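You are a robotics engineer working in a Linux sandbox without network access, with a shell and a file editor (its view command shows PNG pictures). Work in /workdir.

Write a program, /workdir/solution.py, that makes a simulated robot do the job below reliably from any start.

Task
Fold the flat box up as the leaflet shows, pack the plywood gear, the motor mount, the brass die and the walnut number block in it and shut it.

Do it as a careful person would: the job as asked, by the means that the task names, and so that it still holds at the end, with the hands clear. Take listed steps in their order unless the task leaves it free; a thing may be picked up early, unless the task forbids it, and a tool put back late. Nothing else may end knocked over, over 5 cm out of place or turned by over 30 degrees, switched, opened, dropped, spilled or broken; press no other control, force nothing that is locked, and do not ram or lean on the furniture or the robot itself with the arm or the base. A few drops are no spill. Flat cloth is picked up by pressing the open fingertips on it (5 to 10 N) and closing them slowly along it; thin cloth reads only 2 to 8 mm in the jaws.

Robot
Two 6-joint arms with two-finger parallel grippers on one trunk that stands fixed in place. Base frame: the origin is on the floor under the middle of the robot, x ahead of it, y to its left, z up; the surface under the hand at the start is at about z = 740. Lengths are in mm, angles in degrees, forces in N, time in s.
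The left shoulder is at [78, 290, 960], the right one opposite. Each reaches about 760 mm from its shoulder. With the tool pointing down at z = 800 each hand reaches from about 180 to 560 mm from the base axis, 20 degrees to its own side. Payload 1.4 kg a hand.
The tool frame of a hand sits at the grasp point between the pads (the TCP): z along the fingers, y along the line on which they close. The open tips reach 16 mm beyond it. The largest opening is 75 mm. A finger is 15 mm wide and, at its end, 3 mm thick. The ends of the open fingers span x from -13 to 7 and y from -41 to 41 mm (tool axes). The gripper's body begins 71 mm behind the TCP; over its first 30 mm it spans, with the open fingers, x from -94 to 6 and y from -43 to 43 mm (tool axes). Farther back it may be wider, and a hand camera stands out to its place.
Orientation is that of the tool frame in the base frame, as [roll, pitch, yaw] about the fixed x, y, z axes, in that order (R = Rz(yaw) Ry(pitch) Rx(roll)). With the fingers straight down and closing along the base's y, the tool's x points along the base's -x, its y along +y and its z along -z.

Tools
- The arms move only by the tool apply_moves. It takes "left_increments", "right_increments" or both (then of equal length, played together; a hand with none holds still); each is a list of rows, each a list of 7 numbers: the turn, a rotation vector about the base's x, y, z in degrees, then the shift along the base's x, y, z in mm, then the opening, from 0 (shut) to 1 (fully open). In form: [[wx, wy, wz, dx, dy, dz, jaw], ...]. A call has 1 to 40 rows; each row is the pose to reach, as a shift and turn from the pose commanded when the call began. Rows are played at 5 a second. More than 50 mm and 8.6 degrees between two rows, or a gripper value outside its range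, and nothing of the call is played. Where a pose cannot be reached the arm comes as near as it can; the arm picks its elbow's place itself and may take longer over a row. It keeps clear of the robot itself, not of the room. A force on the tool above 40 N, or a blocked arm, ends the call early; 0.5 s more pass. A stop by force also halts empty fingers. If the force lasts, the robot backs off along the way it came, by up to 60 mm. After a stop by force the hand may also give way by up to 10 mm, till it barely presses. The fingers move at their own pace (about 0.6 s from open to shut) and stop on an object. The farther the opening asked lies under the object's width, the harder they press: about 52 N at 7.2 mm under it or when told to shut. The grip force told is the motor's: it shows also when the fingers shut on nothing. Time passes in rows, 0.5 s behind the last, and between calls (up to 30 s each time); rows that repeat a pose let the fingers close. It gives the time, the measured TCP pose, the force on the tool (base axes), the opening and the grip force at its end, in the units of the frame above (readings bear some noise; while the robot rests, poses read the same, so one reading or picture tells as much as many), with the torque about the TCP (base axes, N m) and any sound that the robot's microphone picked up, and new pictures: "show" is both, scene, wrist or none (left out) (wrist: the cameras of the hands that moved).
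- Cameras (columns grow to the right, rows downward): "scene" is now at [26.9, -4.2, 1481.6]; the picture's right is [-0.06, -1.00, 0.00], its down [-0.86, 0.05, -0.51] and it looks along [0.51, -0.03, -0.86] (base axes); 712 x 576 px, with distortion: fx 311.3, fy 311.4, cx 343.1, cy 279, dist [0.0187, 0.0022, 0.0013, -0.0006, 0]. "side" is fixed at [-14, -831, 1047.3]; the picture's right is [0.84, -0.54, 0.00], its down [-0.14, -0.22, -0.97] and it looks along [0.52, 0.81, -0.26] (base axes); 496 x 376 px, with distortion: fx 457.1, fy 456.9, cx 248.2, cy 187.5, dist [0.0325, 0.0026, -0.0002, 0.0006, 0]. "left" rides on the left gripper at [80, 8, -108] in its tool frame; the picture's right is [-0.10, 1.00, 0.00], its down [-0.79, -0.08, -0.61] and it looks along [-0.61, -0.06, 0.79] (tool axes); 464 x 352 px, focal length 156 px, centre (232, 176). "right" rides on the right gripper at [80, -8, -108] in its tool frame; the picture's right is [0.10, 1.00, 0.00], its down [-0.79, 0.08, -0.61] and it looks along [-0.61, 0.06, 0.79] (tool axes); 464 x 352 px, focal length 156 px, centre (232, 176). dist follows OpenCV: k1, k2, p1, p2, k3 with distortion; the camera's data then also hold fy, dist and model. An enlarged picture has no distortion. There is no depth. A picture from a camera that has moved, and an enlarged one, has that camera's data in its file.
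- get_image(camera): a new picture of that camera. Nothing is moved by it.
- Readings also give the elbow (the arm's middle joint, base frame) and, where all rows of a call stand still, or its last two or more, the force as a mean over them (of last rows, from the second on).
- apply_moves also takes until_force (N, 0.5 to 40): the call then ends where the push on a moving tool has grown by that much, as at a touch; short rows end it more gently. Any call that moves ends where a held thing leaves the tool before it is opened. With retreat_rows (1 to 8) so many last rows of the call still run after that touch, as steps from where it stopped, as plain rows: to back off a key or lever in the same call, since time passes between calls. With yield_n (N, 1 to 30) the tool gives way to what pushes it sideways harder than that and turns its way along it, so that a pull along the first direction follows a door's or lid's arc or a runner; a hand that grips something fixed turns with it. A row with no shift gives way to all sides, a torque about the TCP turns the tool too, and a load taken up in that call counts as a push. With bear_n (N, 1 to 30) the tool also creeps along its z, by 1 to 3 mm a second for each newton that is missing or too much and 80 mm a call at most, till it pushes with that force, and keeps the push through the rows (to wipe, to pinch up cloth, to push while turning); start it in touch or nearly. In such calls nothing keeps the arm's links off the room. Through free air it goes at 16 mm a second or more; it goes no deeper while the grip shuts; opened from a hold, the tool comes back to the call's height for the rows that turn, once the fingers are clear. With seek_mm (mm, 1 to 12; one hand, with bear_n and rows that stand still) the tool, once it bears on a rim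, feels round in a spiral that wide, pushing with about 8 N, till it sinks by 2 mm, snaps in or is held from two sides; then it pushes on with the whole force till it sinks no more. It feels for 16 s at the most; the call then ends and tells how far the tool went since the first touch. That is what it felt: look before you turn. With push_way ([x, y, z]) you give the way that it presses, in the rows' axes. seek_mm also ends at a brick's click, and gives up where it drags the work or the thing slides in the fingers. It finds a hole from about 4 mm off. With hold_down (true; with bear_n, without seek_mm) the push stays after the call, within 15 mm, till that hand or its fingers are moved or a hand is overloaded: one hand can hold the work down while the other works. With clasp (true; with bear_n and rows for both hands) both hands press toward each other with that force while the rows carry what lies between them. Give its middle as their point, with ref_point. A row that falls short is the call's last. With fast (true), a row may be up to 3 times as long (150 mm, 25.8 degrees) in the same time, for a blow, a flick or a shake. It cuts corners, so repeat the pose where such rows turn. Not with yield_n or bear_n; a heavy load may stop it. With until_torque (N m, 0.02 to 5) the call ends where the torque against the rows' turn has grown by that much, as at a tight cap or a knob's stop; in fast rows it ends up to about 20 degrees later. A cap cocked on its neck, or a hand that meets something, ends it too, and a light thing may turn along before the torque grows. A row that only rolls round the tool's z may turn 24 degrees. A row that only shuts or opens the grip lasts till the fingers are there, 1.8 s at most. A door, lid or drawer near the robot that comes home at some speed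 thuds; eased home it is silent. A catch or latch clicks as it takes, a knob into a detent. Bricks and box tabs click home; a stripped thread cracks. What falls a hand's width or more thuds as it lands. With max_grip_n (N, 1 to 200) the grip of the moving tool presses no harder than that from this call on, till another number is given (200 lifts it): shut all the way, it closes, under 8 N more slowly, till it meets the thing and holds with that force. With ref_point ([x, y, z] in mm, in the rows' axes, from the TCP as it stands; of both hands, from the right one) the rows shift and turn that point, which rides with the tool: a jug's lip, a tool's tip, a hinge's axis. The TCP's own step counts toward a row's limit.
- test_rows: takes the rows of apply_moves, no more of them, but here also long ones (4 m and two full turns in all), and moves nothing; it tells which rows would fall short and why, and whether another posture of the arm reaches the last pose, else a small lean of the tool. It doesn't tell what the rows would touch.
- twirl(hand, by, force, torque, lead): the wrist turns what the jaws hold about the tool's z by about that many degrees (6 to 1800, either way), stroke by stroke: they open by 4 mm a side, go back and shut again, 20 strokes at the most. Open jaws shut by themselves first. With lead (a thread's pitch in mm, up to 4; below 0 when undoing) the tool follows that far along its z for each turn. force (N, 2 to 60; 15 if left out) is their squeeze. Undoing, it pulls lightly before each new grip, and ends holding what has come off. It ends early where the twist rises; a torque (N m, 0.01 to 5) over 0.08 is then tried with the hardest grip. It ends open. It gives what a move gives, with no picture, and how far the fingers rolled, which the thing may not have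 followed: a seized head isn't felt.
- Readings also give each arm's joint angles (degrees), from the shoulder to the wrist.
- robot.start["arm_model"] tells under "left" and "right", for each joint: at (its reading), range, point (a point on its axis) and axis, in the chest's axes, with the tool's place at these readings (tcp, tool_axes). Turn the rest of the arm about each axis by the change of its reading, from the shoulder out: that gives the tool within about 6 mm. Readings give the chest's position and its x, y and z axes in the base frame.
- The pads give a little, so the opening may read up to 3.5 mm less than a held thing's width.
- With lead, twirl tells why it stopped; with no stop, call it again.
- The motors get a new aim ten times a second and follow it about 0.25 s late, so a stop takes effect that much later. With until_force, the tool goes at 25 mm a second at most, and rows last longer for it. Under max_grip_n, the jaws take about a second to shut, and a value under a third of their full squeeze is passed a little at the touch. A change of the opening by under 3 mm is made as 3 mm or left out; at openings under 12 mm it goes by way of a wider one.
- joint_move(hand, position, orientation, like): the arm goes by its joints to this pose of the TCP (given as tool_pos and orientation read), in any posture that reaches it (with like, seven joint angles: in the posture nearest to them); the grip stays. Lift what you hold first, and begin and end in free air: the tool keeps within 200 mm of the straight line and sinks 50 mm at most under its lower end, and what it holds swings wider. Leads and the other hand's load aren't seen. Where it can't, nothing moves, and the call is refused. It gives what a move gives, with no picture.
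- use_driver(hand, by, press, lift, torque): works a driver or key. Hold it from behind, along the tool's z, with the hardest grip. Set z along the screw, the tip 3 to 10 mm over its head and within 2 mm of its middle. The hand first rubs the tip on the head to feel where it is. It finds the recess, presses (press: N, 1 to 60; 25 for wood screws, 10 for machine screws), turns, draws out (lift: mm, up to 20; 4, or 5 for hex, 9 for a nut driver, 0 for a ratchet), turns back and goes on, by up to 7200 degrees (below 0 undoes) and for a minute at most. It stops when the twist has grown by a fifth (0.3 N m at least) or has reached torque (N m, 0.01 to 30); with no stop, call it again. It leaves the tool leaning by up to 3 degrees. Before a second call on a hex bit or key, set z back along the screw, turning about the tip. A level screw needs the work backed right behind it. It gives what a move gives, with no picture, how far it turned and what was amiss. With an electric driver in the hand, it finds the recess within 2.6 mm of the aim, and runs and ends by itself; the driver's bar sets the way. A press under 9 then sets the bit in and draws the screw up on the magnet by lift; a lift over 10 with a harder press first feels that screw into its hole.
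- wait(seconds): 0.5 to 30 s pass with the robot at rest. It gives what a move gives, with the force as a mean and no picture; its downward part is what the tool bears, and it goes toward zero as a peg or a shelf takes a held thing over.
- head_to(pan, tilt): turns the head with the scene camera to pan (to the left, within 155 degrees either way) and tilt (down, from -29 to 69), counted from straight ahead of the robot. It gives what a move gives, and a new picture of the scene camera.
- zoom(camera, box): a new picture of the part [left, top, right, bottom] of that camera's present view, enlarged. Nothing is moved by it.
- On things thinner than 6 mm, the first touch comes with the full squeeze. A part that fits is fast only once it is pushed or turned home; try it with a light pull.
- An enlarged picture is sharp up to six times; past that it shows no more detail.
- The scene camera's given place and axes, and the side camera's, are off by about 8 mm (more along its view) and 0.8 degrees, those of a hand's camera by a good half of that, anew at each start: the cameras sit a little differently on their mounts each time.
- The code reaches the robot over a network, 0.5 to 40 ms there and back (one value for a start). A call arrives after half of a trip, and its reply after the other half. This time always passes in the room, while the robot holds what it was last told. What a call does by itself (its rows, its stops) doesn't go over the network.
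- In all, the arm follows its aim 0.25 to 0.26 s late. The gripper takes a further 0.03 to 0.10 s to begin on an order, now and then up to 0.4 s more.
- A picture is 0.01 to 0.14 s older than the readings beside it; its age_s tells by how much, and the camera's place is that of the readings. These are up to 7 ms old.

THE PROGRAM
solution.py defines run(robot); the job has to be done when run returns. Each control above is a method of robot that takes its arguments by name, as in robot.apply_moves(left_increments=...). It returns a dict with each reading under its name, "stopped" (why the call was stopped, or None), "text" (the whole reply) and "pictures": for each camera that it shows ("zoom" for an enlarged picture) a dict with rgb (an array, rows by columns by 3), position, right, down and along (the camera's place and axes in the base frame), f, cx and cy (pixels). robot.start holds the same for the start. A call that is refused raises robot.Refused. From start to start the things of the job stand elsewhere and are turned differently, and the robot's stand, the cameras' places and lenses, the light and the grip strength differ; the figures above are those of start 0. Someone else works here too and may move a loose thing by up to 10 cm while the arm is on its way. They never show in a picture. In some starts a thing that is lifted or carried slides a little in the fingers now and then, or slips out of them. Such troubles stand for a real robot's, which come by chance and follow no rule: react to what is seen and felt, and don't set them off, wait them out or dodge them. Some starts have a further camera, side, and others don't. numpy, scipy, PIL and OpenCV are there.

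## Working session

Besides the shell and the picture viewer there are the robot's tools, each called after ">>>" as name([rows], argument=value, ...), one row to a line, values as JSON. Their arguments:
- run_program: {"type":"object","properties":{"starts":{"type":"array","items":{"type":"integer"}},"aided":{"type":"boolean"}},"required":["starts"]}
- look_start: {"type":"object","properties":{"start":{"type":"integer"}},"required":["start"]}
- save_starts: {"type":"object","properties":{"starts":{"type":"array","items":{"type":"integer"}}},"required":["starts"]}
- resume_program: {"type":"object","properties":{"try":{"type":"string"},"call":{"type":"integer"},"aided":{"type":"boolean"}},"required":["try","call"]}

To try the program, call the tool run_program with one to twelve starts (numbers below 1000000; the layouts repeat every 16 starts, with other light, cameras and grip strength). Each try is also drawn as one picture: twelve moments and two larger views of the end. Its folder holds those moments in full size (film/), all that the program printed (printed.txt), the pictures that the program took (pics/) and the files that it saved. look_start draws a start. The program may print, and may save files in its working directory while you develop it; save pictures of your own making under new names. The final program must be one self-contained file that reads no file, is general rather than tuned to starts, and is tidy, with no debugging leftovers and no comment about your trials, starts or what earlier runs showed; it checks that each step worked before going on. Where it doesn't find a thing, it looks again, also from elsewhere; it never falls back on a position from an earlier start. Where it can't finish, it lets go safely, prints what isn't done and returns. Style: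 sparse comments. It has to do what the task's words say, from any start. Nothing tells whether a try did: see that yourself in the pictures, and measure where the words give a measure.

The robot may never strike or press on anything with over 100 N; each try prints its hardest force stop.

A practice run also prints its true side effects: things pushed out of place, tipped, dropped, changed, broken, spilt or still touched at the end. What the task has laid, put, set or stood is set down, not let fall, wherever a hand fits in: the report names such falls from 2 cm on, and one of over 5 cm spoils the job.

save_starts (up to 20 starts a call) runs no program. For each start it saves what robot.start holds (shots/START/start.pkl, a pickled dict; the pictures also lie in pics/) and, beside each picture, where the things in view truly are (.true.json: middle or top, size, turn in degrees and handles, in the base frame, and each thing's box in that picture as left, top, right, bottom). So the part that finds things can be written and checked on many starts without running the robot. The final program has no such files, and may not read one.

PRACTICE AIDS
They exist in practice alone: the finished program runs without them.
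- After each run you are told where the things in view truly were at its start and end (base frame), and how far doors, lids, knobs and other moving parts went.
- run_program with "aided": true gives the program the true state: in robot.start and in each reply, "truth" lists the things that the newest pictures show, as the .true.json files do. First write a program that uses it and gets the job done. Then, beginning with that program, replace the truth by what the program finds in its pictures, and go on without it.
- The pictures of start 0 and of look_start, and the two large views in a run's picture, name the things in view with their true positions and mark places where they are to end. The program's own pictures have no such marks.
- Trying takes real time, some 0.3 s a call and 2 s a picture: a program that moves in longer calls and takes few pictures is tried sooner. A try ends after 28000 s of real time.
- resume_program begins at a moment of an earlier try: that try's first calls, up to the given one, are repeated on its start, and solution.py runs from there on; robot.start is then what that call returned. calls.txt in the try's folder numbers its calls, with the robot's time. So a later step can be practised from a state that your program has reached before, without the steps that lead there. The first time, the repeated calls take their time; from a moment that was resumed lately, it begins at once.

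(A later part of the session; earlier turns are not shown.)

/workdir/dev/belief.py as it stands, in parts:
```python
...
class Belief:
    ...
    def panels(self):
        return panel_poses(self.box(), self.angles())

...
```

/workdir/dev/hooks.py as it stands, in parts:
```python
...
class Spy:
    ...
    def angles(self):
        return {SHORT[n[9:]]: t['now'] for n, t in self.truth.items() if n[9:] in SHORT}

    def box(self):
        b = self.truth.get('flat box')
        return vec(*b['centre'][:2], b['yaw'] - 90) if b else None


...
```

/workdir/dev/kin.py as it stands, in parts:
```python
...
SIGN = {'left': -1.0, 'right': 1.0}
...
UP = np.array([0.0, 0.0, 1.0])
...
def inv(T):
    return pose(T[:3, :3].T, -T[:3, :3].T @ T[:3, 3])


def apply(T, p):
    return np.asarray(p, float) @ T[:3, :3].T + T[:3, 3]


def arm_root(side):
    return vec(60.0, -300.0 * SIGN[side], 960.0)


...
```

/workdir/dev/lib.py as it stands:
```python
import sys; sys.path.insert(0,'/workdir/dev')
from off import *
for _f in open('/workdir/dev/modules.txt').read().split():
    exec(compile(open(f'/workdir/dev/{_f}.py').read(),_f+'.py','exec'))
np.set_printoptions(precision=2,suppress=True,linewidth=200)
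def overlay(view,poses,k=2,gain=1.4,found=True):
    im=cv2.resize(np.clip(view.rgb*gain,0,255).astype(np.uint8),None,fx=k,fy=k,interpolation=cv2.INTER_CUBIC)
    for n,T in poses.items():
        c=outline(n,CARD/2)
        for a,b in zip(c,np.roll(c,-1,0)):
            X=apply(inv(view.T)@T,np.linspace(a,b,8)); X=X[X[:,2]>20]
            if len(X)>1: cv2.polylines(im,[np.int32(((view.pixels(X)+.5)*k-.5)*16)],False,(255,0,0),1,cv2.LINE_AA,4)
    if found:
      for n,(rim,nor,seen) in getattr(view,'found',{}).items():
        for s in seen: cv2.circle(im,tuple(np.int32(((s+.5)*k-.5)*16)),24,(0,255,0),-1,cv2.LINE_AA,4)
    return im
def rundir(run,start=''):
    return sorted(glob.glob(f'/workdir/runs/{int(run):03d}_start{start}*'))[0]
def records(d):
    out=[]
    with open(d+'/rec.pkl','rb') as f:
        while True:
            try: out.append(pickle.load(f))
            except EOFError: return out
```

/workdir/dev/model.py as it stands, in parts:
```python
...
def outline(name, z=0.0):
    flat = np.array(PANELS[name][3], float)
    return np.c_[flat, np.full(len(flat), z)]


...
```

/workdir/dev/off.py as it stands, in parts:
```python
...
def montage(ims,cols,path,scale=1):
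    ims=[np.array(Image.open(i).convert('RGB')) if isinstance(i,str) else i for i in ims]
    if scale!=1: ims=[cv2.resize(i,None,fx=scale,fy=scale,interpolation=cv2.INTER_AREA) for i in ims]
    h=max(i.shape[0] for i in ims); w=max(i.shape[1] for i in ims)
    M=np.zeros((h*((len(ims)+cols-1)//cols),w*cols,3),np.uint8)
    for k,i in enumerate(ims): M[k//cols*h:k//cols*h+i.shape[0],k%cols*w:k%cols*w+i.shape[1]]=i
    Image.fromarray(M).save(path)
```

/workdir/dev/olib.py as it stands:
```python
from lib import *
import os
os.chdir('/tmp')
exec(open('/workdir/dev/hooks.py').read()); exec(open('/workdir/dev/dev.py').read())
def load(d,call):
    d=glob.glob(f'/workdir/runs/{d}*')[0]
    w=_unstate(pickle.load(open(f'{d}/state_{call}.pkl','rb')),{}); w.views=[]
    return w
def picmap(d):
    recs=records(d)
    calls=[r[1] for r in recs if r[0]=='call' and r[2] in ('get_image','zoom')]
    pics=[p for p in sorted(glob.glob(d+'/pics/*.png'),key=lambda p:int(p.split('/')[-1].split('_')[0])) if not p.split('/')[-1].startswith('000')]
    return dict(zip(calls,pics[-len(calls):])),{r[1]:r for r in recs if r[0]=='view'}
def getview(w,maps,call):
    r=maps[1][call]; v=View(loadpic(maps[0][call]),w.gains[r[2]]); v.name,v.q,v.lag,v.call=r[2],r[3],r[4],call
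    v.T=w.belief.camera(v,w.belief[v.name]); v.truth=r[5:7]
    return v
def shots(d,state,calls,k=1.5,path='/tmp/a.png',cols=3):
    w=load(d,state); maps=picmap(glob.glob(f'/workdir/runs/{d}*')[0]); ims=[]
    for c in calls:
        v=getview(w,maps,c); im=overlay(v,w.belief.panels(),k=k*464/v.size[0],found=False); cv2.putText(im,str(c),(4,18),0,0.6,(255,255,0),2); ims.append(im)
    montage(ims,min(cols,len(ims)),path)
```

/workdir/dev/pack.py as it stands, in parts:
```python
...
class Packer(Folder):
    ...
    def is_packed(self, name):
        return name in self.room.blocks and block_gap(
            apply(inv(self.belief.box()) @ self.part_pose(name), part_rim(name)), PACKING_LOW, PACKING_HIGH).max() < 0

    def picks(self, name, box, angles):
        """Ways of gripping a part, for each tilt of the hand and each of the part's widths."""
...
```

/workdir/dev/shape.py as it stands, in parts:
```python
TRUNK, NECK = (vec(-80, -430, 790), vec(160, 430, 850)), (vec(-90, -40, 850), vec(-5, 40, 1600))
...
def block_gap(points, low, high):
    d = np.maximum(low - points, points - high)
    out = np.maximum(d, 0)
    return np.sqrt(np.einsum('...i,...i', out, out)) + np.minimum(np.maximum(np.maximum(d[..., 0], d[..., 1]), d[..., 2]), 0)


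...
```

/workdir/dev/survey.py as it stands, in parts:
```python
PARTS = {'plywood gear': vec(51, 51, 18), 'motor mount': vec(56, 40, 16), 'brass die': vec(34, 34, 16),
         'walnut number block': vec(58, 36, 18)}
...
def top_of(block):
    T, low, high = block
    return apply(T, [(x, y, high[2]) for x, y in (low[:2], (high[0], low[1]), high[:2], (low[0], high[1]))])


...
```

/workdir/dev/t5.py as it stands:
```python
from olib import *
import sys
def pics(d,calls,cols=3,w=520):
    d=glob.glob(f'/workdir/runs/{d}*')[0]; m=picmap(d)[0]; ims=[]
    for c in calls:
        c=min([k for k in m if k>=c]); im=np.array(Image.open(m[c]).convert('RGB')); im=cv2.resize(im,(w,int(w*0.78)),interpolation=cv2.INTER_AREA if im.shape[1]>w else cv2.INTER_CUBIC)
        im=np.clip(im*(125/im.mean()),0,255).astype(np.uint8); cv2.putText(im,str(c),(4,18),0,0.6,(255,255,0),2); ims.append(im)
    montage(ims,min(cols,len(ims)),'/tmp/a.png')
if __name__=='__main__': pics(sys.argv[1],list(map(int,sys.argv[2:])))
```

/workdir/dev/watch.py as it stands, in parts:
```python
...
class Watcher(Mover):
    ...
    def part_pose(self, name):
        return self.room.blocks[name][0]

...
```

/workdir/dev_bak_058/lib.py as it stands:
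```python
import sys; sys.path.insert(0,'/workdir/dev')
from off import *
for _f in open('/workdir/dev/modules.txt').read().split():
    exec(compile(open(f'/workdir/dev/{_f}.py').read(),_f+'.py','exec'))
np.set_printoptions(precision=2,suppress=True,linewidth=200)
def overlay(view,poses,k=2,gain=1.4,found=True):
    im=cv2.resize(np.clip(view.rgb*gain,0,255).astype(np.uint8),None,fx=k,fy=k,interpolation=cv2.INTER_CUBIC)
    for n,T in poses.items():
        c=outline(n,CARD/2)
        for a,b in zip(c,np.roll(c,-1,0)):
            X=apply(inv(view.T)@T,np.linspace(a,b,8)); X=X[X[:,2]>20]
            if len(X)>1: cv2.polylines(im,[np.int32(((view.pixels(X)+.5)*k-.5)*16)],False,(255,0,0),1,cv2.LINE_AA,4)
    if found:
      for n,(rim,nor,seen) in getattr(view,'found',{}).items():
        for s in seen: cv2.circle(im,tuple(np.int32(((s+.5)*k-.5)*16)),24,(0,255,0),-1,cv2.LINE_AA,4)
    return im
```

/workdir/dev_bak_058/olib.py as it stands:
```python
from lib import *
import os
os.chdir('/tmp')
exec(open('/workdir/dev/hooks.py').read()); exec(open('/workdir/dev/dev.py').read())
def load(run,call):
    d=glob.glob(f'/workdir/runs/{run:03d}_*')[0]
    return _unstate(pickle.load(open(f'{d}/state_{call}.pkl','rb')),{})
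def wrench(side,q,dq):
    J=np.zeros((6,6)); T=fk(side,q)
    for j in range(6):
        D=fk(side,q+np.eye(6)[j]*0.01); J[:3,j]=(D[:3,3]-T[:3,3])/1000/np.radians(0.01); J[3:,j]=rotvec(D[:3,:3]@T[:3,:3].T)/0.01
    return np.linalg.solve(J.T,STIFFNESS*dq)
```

```bash
cd /workdir/dev; sed -n 1,150p plan.py; ls /workdir/runs/078_start60 | grep state | sort -t_ -k2 -n | tail -3;  ls /workdir/runs/078_start57 | grep state | sort -t_ -k2 -n | tail -3; python3 t5.py 078_start60 603 604
```

```text
PANEL_BOUNDS = {name: (outline(name, -CARD / 2).min(0), outline(name, CARD / 2).max(0)) for name in PANELS}
PARKS = [vec(a, b, c, d, 90, 0) for a in (-5, -25, -45, -70) for b, c, d in ((5, 95, 65), (-20, 90, 70))]


def table_slack(balls, part=np.s_[:]):
    """Clearance beyond what is needed, in mm, as in the two below."""
    height = balls[..., 2] - RADII[part] - TABLE_Z
    return np.where(IS_TIP[part], 8 * (height + 2.5), np.where(IS_FINGER[part], 4 * height, height - 10)).min(-1)


def box_slack(balls, panels, touched=(), part=np.s_[:], keen=4):
    slack = 99
    for name, T in panels.items():
        gap = block_gap(seen_from(T, balls), *PANEL_BOUNDS[name]) - RADII[part]
        near = 99 if name in touched else keen * (gap - 0.5)
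        slack = np.minimum(slack, np.where(IS_FINGER[part], near, gap - 5).min(-1))
    return slack


def card_gap(points, panels):
    return np.min([block_gap(apply(inv(T), points), *PANEL_BOUNDS[name]) for name, T in panels.items()], 0)


def shapes_of(angles, changes):
    """Each panel's poses in the box's frame, for a list of changes to the angles."""
    series = {name: np.array([change.get(name, angles.get(name, 0)) for change in changes]) for name in CREASES}
    return panel_poses(np.tile(np.eye(4), (len(changes), 1, 1)), series)


class Stroke:
    """Ways of doing one thing with one hand, in the box's frame: tool poses [way, step], and for
    each step the opening, the downward push and the box's shape. Ways that foul the box are dropped."""

    def __init__(self, T, opening, shapes, press=0.0, touched=(), cost=0.0):
        self.opening, self.press = (np.broadcast_to(a, T.shape[1]).astype(float) for a in (opening, press))
        self.shapes = shapes
        balls = hand_balls(T, self.opening)
        slack = np.minimum(table_slack(balls + FLOOR_Z * UP, HAND), box_slack(balls, shapes, touched, HAND)).min(1)
        keep = slack > 0
        self.T, self.slack, self.cost = T[keep], slack[keep], np.broadcast_to(cost, len(T))[keep]


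class Way:
    """One of a stroke's ways, by one hand."""

    def __init__(self, stroke, side, index, score, q, balls):
        self.side, self.score, self.q, self.balls = side, score, q, balls
        self.T, self.opening, self.pushes = stroke.T[index], stroke.opening, -np.outer(stroke.press, UP)


class Room:
    """What stands round the box, as blocks (pose, low corner, high corner)."""
    margin = 10

    def __init__(self):
        self.blocks, self.table = {}, None
        self.doubt, self.chance = 0, np.random.default_rng(5)

    @contextmanager
    def without(self, names):
        blocks = {name: self.blocks.pop(name) for name in names if name in self.blocks}
        yield
        self.blocks.update(blocks)

    def inset(self, points):
        """How far inside the table's edge these points lie."""
        return -block_gap(apply(inv(self.table[0]), points), *self.table[1:])

    def slack(self, balls, touched=()):
        slack = np.minimum(body_gap(balls) - 14, table_slack(balls))
        for name, (T, low, high) in self.blocks.items():
            gap = block_gap(seen_from(T, balls), low, high) - RADII
            near = 99 if name in touched else 2 * (gap - 3)
            slack = np.minimum(slack, np.where(IS_FINGER, near, gap - self.margin).min(-1))
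        return slack

    def gap(self, points, but=()):
        """How far these points are from the trunk and from what stands round the box."""
        gaps = [block_gap(apply(inv(T), points), low, high) for name, (T, low, high) in self.blocks.items() if name not in but]
        return np.min(gaps + [block_gap(points, *TRUNK)], 0)

    def ways(self, stroke, box, sides=tuple(SIGN), tried=30, touched=()):
        """A stroke's possible ways with the box at this pose, the best first; with doubt, less surely so."""
        found = []
        for side in sides:
            q = many_ik(side, box @ stroke.T)
            room = 2 * (joint_room(q).min(1) - 5)
            room[np.abs(np.diff(q, axis=1)).max((1, 2), initial=0) > 100] = -1
            slack = np.minimum(room, stroke.slack)
            bonus = 0.1 * np.minimum(room, 40) - stroke.cost - np.maximum(80 - q[..., 2].min(1), 0) / 8
            bonus += self.chance.uniform(-1.5, 1.5, len(q)) * self.doubt
            order = np.argsort(-np.minimum(slack, 12) - bonus)
            order = order[slack[order] > 0]
            if len(order) > tried:
                order = order[np.r_[np.arange(tried // 3), np.linspace(tried // 3, len(order) - 1, tried - tried // 3).astype(int)]]
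            balls = arm_balls(side, q[order], stroke.opening)
            slack = np.minimum(slack[order], self.slack(balls, touched).min(1))
            order, balls, slack = order[slack > 0], balls[slack > 0], slack[slack > 0]
            slack = np.minimum(slack, box_slack(seen_from(box, balls[..., ~HAND, :]), stroke.shapes, (), ~HAND).min(1))
            if stroke.press.any():
                driven = q[order] + deflection(side, q[order], -np.outer(stroke.press, UP))
                slack = np.minimum(slack, body_gap(arm_balls(side, driven, stroke.opening)).min(1) - 12)
                slack = np.minimum(slack, 2 * (joint_room(driven).min(1) - 3))
                slack = np.minimum(slack, self.inset(balls[:, stroke.press > 0][:, :, IS_TIP]).max(2).min(1) - 4)
            found += [Way(stroke, side, i, min(s, 12) + bonus[i], q[i], b) for i, s, b in zip(order, slack, balls) if s > 0]
        return sorted(found, key=lambda way: -way.score)

    def pair(self, ways, hold, box):
        """The best of these ways together with a way of holding by the other hand, and their score."""
        holds, best = self.ways(hold, box, sorted({OTHER[way.side] for way in ways}), 60), None
        for way in ways:
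            others = [h for h in holds if h.side != way.side]
            if not others or best and way.score + others[0].score < best[0]:
                continue
            raised, pressed = np.array([h.balls[[0, -1], None] for h in others]).swapaxes(0, 1)
            gaps = np.minimum(arms_gap(pressed, way.balls[::2]).min(1) - 24, arms_gap(raised, way.balls[[-3, -1]]).min(1) - 18)
            for other, gap in zip(others, gaps):
                score = way.score + other.score + min(gap - 25, 0) / 2
                if gap > 0 and (not best or score > best[0]):
                    best = score, way, other
        return best

    def route(self, side, start, goal, opening, other, boxes, loaded, berth):
        """Joint angles to pass through on a free way from start to goal, or None."""
        def slack(q):
            balls = arm_balls(side, q, opening)
            spare = np.minimum(self.slack(balls), box_slack(balls, boxes, keen=0.7)) - 9
            spare = np.minimum(spare, np.minimum(arms_gap(balls, other), body_gap(balls)) - 18 - berth)
            spare = np.minimum(spare, 2 * (balls[..., IS_TIP, 2].min(-1) - TABLE_Z - 25))
            if loaded:
                load = balls[..., IS_TIP, :].mean(-2) + 10 * UP
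                spare = np.minimum(spare, np.minimum(self.gap(load), card_gap(load, boxes)) - 42)
            return np.minimum(spare, 4 * (joint_room(q) - 3))

        ends = np.minimum(slack(np.array([start, goal])) - 3, 0)

        def free(a, b):
            q = np.linspace(a, b, int(np.abs(b - a).max() / 2) + 2)
            floors = [least + 2 * np.maximum(np.abs(q - end).max(1) - 9, 0) for end, least in zip((start, goal), ends)]
            return (slack(q) >= np.minimum(np.minimum(*floors), 0)).all()

        if free(start, goal):
            return [goal]
        rng = np.random.default_rng(0)
        raised = [many_ik(side, lifted(fk(side, q), (0, 0, z))) for q in (start, goal) for z in (40, 90)]
        around = [end + rng.normal(0, 1, (25, 6)) * (12, 12, 15, 20, 15, 20) for end in (start, goal, (start + goal) / 2)]
        stops = np.concatenate([raised, PARKS, *around])
        stops = stops[slack(stops) > 4]
state_587.pkl
state_599.pkl
state_604.pkl
state_672.pkl
state_684.pkl
state_696.pkl
```

View /tmp/a.png

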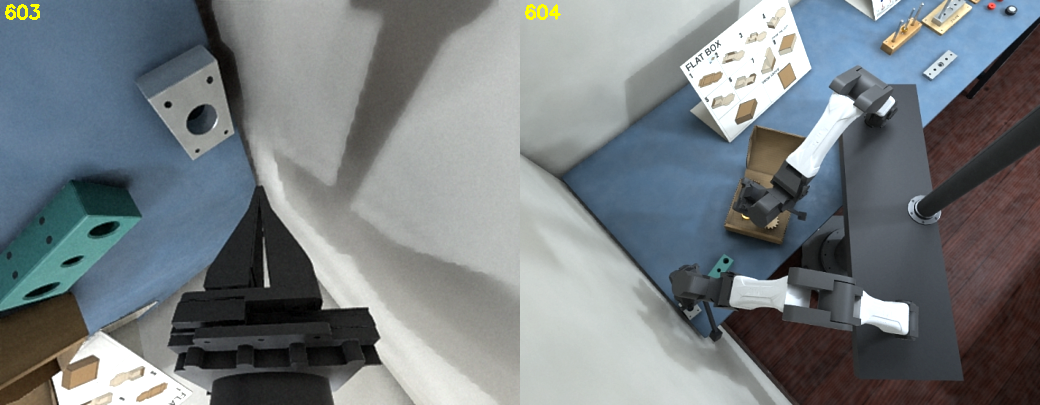

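```bash
cd /workdir/dev; cat > t7.py <<'EOF'
from olib import *
import sys
def plan_map(w,extra=()):
    im=np.full((760,800,3),255,np.uint8)
    P=lambda p:np.int32(np.c_[400-np.asarray(p)[:,1]*0.5,560-np.asarray(p)[:,0]*0.5]*1)
    T,lo,hi=w.room.table
    cv2.polylines(im,[P(top_of((T,lo,np.r_[hi[:2],0])))],True,(90,130,200),2)
    for n,b in w.room.blocks.items():
        c=top_of(b); cv2.polylines(im,[P(c)],True,(200,0,0) if n in PARTS else (0,120,0),1)
        if not n.startswith('wall'): cv2.putText(im,n.split()[-1],tuple(map(int,P(c).mean(0))),0,0.4,(0,0,0),1)
    for n,T in w.belief.panels().items(): cv2.polylines(im,[P(apply(T,outline(n)))],True,(170,120,40),1)
    cv2.polylines(im,[P(top_of((np.eye(4),*TRUNK)))],True,(0,0,0),1)
    for s in SIGN: cv2.circle(im,tuple(map(int,P([arm_root(s)])[0])),5,(0,0,0),-1)
    return im
if __name__=='__main__':
    ims=[]
    for d,c in zip(sys.argv[1::2],sys.argv[2::2]):
        w=load(d,int(c)); ims.append(plan_map(w))
        for name in PARTS:
            if name in w.room.blocks and not w.is_packed(name):
                for m in (10,0):
                    w.room.margin=m
                    print(d,name,w.part_pose(name)[:2,3],m,[(p,int(wd),len(ws),round(ws[0].score)) for p,wd,ws in w.picks(name,w.belief.box(),w.belief.angles()) if ws], 'gaps',{n:round(float(block_gap(apply(inv(b[0]),w.part_pose(name)[:3,3]+10*UP),*b[1:]))) for n,b in w.room.blocks.items() if n not in PARTS})
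    montage(ims,len(ims),'/tmp/a.png')
EOF
export OMP_NUM_THREADS=1 OPENBLAS_NUM_THREADS=1; python3 t7.py 078_start60 604 078_start57 696
```

```text
078_start60 motor mount [588.1 266.9] 10 [] gaps {'wall 0': 615, 'wall 1': 31, 'wall 3': 1696, 'leaflet': 548, 'thing 7018': 1126, 'thing 9018': 72, 'thing 10018': 1321}
078_start60 motor mount [588.1 266.9] 0 [] gaps {'wall 0': 615, 'wall 1': 31, 'wall 3': 1696, 'leaflet': 548, 'thing 7018': 1126, 'thing 9018': 72, 'thing 10018': 1321}
078_start57 walnut number block [ 506. -265.] 10 [] gaps {'wall 0': 351, 'wall 1': 406, 'wall 3': 767, 'leaflet': 48, 'thing 8018': 290}
078_start57 walnut number block [ 506. -265.] 0 [] gaps {'wall 0': 351, 'wall 1': 406, 'wall 3': 767, 'leaflet': 48, 'thing 8018': 290}
```

View /tmp/a.png

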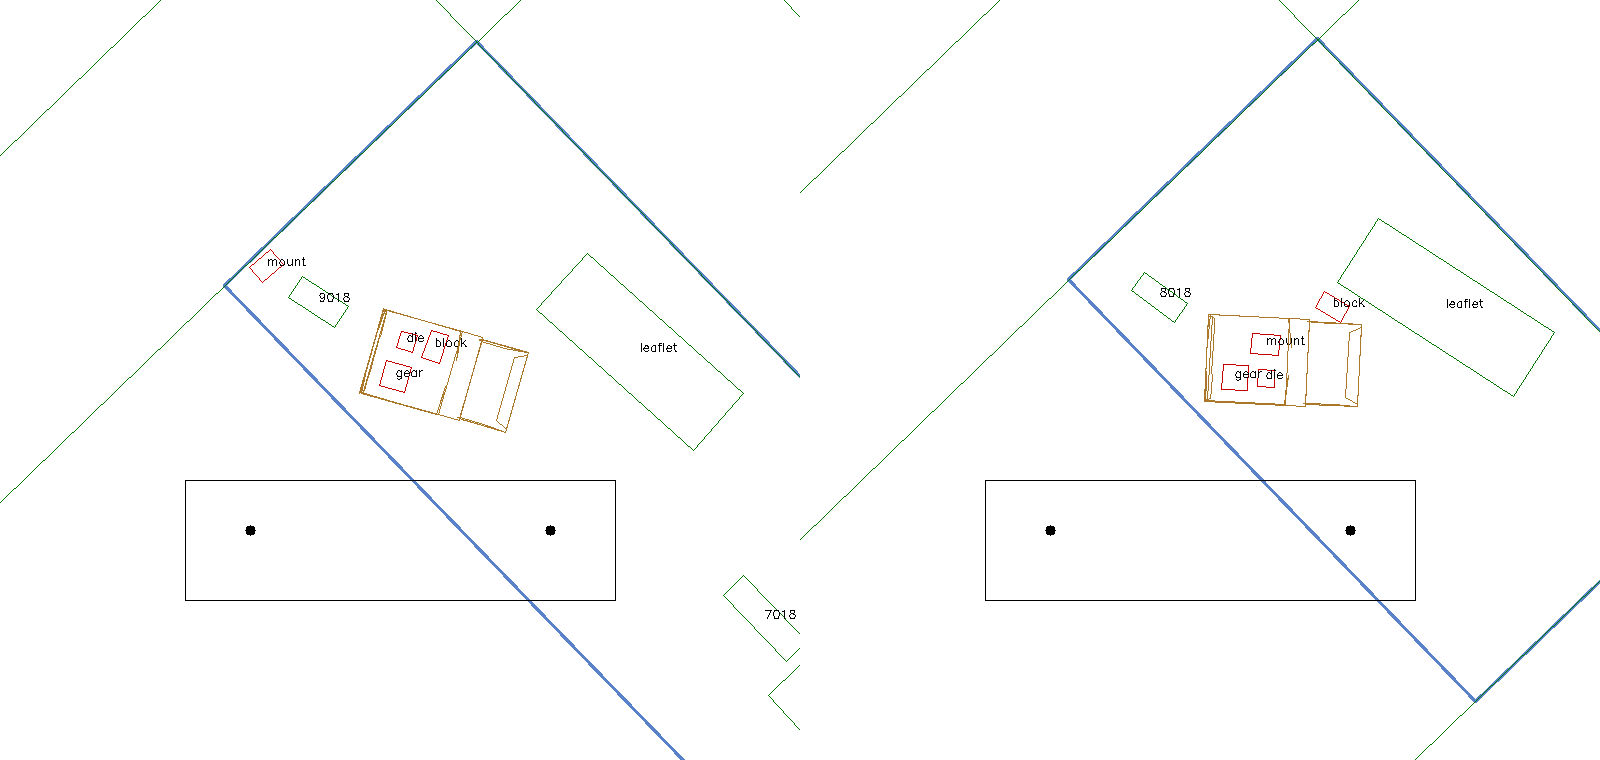

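View /workdir/runs/078_start63/film.png

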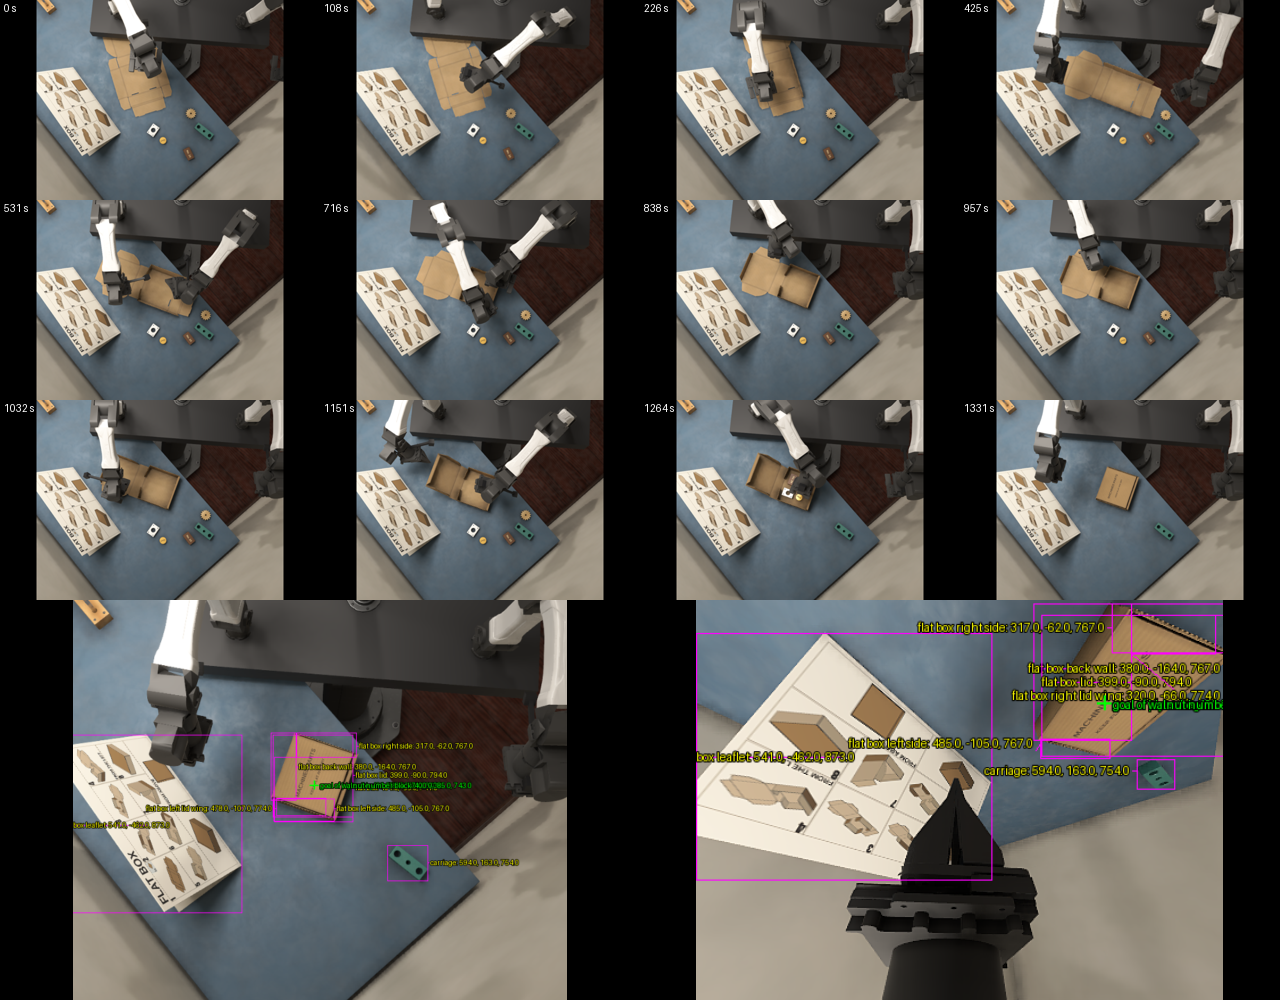

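```bash
cd /workdir/dev; for s in 39 48 49 63 61; do python3 lg.py 078_start$s | tail -3 | cut -c1-260; done; python3 calls.py 078_start63 590 632 | cut -c1-170;  python3 calls.py 078_start49 590 611 | cut -c1-170
```

```text
794 t1620 s793 shut lid R 17 33 m817 g0 top 72/79! lid 96/93 flap 37/87! be+ 81/85 w+ 85/92! w- 80/92!
819 t1680 finished
end 1698.6 { front : 90 top : 79 inner : 100 fe+ : 90 s+ : 90 fe- : 90 s- : 90 back : 88 be+ : 89 be- : 89 w- : 92 lid : 93 flap : 87 w+ : 92} 
590 t1248 s589 shut lid R 13 27 m614 g0 back 88/90 lid 92/91 flap 66/88! be+ 85/87 w+ 79/90! be- 84/86
616 t1303 finished
end 1319.2 { back : 87 be- : 89 s- : 90 be+ : 90 lid : 91 s+ : 90 w- : 93 front : 90 w+ : 90 fe+ : 90 fe- : 90 flap : 88 top : 80 inner : 99} 
581 t1259 s580 shut lid R 13 27 m606 g0 back 89/90 lid 92/93 flap 68/87! s+ 88/90 w+ 82/92! w- 60/91!
608 t1317 finished
end 1336.4 { back : 88 s+ : 90 be+ : 89 s- : 90 front : 90 be- : 89 fe+ : 90 top : 79 lid : 93 fe- : 90 w- : 91 flap : 87 w+ : 92 inner : 100} 
605 t1263 s604 shut lid R 14 28 m627 g0 inner 108/100! back 88/90 lid 91/91 flap 73/88! w+ 70/89! w- 91/94
629 t1317 finished
end 1331.5 { s+ : 90 be+ : 89 back : 87 fe+ : 90 front : 90 s- : 90 top : 80 be- : 89 w+ : 89 lid : 91 w- : 94 fe- : 90 inner : 100 flap : 88} 
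702 t1460 s701 shut lid R 13 26 m727 g0 front 87/90 top 77/85! inner 101/95! back 89/88 lid 90/92 flap 62/88! w+ 78/89! be- 84/90!
729 t1522 finished
end 1545.5 { s- : 90 front : 90 top : 85 back : 88 fe- : 90 s+ : 89 be- : 89 inner : 95 fe+ : 90 be+ : 89 w- : 93 lid : 92 w+ : 89 flap : 88} 
592 l 25 w68/68 g0 [[422, 143, 239], [358, 120, 239]] z [ 0.1 -0.2 -1. ] F [2 0 1] lag [ 0  1 -1 -1 -1 -1] 
593 r 15 w56/56 g0 [[141, -203, 71], [108, -248, 71]] z [ 0.6 -0.4 -0.7] F [-4 -1  0] lag [ 0 -2  2  1  1  1] 
595 r 11 w56/56 g0 [[133, -205, 1], [100, -250, 1]] z [ 0.6 -0.4 -0.7] F [-1  0  1] lag [ 0 -2  1  0  1  0] 
596 r 5 w33/0 g50 [[126, -215, 1], [107, -241, 1]] z [ 0.6 -0.4 -0.7] F [0 0 2] lag [ 0 -2  1  0  1  0] 
597 r 6 w33/0 g50 [[125, -214, 64], [106, -241, 64]] z [ 0.6 -0.4 -0.7] F [ 0  0 -3] lag [ 0  3  1 -1  1  0] 
598 r 13 w33/0 g50 [[39, -29, 83], [6, -29, 83]] z [-0.  -0.7 -0.7] F [ 2  2 -2] lag [ 0  2 -1  2 -2 -1] 
600 r 11 w33/0 g50 [[41, -30, 7], [9, -31, 7]] z [ 0.  -0.7 -0.7] F [-1  0  0] lag [ 0 -1  0  1 -1  0] 
601 r 4 w44/44 g0 [[48, -32, 9], [5, -33, 8]] z [ 0.  -0.7 -0.7] F [0 0 0] lag [ 0 -1  0  1 -1  0] 
602 r 7 w44/44 g0 [[53, -35, 92], [9, -35, 92]] z [ 0.  -0.7 -0.7] F [ 2  0 -2] lag [ 0  2  1 -1 -1  0] 
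606 r 12 w44/44 g0 [[-220, -37, 239], [-263, -44, 239]] z [ 0.1 -0.3 -1. ] F [ 0  0 -2] lag [ 0  1  2 -2  1  1] 
607 l 15 w0/0 g38 [95, 8, 104] z [-0.5 -0.3 -0.8] F [-1  0  2] lag [-1 -1 -1  2  1 -1] 
609 l 7 w0/0 g38 [88, 10, 48] z [-0.5 -0.3 -0.8] F [ 0  2 14] lag [ 0 -4 -2 -2 -4  0] 
610 r 6 w0/0 g39 [-268, -2, 120] z [ 0.3  0.  -1. ] F [2 0 0] lag [ 0 -1  0  1  1 -1] 
612 r 27 w0/0 g38 [-13, 1, 108] z [ 0.3  0.  -1. ] F [-4 -2  0] lag [-1 -1  1  2 -1 -1] 
613 r 2 w0/0 g38 [-2, 1, 91] z [ 0.3  0.  -1. ] F [-3 -2  1] lag [-1 -1  1  2 -1 -1] 
614 r 1 w0/0 g38 [1, -1, 91] z [ 0.3  0.  -1. ] F [-2 -2  1] lag [ 0 -1  1  3  0 -1] 
615 l 14 w0/0 g38 [73, 7, 89] z [-0.5 -0.3 -0.8] F [-3  3  2] lag [ 0 -1  1  1  0 -1] 
616 l 1 w0/0 g38 [73, 6, 89] z [-0.5 -0.3 -0.8] F [-3  3  0] lag [ 0 -1  1  1  0 -1] 
617 l 1 w0/0 g38 [73, 4, 89] z [-0.5 -0.3 -0.8] F [-2  2  3] lag [-1 -1  1  0  1 -1] 
618 l 1 w0/0 g38 [71, 3, 89] z [-0.5 -0.3 -0.8] F [-2  3  1] lag [-1 -1  1  0  1 -1] 
619 l 1 w0/0 g38 [71, 3, 89] z [-0.5 -0.3 -0.8] F [-2  3  1] lag [-1 -1  1  0  1 -1] 
620 l 2 w0/0 g38 [68, 18, 73] z [-0.5 -0.3 -0.8] F [1 1 2] lag [ 0 -1 -1  1  2  1] 
620 r 2 w0/0 g38 [5, -3, 85] z [ 0.3 -0.  -1. ] F [-1 -2  3] lag [-1 -2  0  1  0 -1] 
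621 l 2 w0/0 g38 [70, 20, 60] z [-0.6 -0.3 -0.8] F [0 0 2] lag [ 0 -1 -1  1  2  1] 
621 r 2 w0/0 g38 [8, -2, 76] z [ 0.3 -0.  -1. ] F [0 0 2] lag [-1 -2 -1  1  0 -1] 
622 l 2 w0/0 g38 [73, 22, 57] z [-0.6 -0.3 -0.8] F [0 0 1] lag [ 0 -1 -1  1  2  1] 
622 r 2 w0/0 g38 [11, -2, 71] z [ 0.3 -0.  -1. ] F [ 0 -1  3] lag [-1 -2 -1  2  0 -1] 
623 l 6 w0/0 g38 [128, 8, 100] z [-0.5 -0.3 -0.8] F [-1  0 -1] lag [ 0  2  1 -1  1  1] 
624 r 1 w0/0 g38 [12, -2, 63] z [ 0.3 -0.  -1. ] F [ 0 -1  2] lag [-1 -2 -1  1  0 -1] 
625 r 3 w0/0 g38 [13, -2, 47] z [ 0.3 -0.  -1. ] F [ 2 -1 11] lag [ 0 -3 -2  0 -2  0] 
626 wait
627 r 5 w0/0 g37 [14, -1, 102] z [ 0.3 -0.  -1. ] F [ 0 -1 -1] lag [ 0  2  1 -1  0  0] 
630 l 12 w0/0 g38 [392, 129, 238] z [ 0.1 -0.2 -1. ] F [ 0 -1 -2] lag [ 0  1  1 -1 -1  1] 
631 r 9 w0/0 g38 [-246, -38, 241] z [ 0.  -0.3 -1. ] F [2 0 2] lag [ 0  0  0 -1 -1  1] 
590 r 1 w0/0 g38 [-10, 5, 93] z [ 0.3 -0.5 -0.8] F [ 0 -2  2] lag [-1 -1  0  1  1 -1] 
591 l 14 w0/0 g40 [63, 10, 87] z [-0.5 -0.3 -0.8] F [-2  4  2] lag [-1 -1  1  1  0 -1] 
592 l 1 w0/0 g39 [63, 8, 88] z [-0.5 -0.3 -0.8] F [-2  4  2] lag [-1 -1  1  1  0 -1] 
593 l 1 w0/0 g38 [63, 8, 88] z [-0.5 -0.3 -0.8] F [-1  4  2] lag [-1 -1  1  1  1 -1] 
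594 l 1 w0/0 g39 [61, 9, 88] z [-0.5 -0.3 -0.8] F [-1  3  2] lag [-1 -1  1  1  1 -1] 
595 l 1 w0/0 g39 [61, 9, 88] z [-0.5 -0.3 -0.8] F [-2  4  1] lag [-1 -1  1  1  1 -1] 
596 l 2 w0/0 g39 [61, 15, 74] z [-0.6 -0.3 -0.8] F [0 2 1] lag [ 0 -1 -1  2  3  1] 
596 r 2 w0/0 g38 [-5, 6, 86] z [ 0.3 -0.5 -0.8] F [ 0 -2  3] lag [ 0 -1  0  2  1 -1] 
597 l 2 w0/0 g39 [62, 16, 63] z [-0.6 -0.3 -0.8] F [0 2 1] lag [ 0 -1 -1  2  2  1] 
597 r 2 w0/0 g38 [-1, 6, 80] z [ 0.3 -0.5 -0.8] F [-1 -3  3] lag [ 0 -1  0  2  1 -1] 
598 l 2 w0/0 g39 [65, 17, 60] z [-0.6 -0.3 -0.8] F [-1  1  1] lag [ 0 -1 -1  2  2  1] 
598 r 2 w0/0 g38 [2, 5, 74] z [ 0.3 -0.5 -0.8] F [-1 -2  4] lag [-1 -1  0  2  0 -1] 
599 l 6 w0/0 g40 [117, 9, 100] z [-0.6 -0.3 -0.8] F [-1  0 -1] lag [ 0  1  1 -1  1  1] 
600 r 1 w0/0 g38 [5, 5, 67] z [ 0.3 -0.5 -0.8] F [0 0 2] lag [ 0 -1 -1  2  0 -1] 
601 r 1 w0/0 g38 [7, 3, 68] z [ 0.3 -0.5 -0.8] F [2 0 2] lag [ 0 -1 -1  0  0 -1] 
602 r 1 w0/0 g38 [7, 3, 68] z [ 0.3 -0.5 -0.8] F [ 0 -1  2] lag [ 0 -1 -1  0  0 -1] 
603 r 1 w0/0 g38 [7, 4, 68] z [ 0.3 -0.5 -0.8] F [2 0 3] lag [ 0 -1 -1 -1  0  0] 
604 r 4 w0/0 g38 [0, 15, 47] z [ 0.3 -0.5 -0.8] F [-2  0 13] lag [ 0 -3 -2 -6 -1  1] 
605 wait
606 r 6 w0/0 g38 [5, 5, 107] z [ 0.3 -0.5 -0.8] F [ 0 -1 -2] lag [ 0  1  1 -2 -1 -1] 
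609 l 10 w0/0 g39 [373, 12, 241] z [ 0.1 -0.3 -1. ] F [ 0  0 -1] lag [ 0  1  1 -1 -1  1] 
610 r 11 w0/0 g38 [-282, -34, 240] z [-0.  -0.3 -1. ] F [ 0  0 -2] lag [ 0  1  1 -1  1  1] 
```

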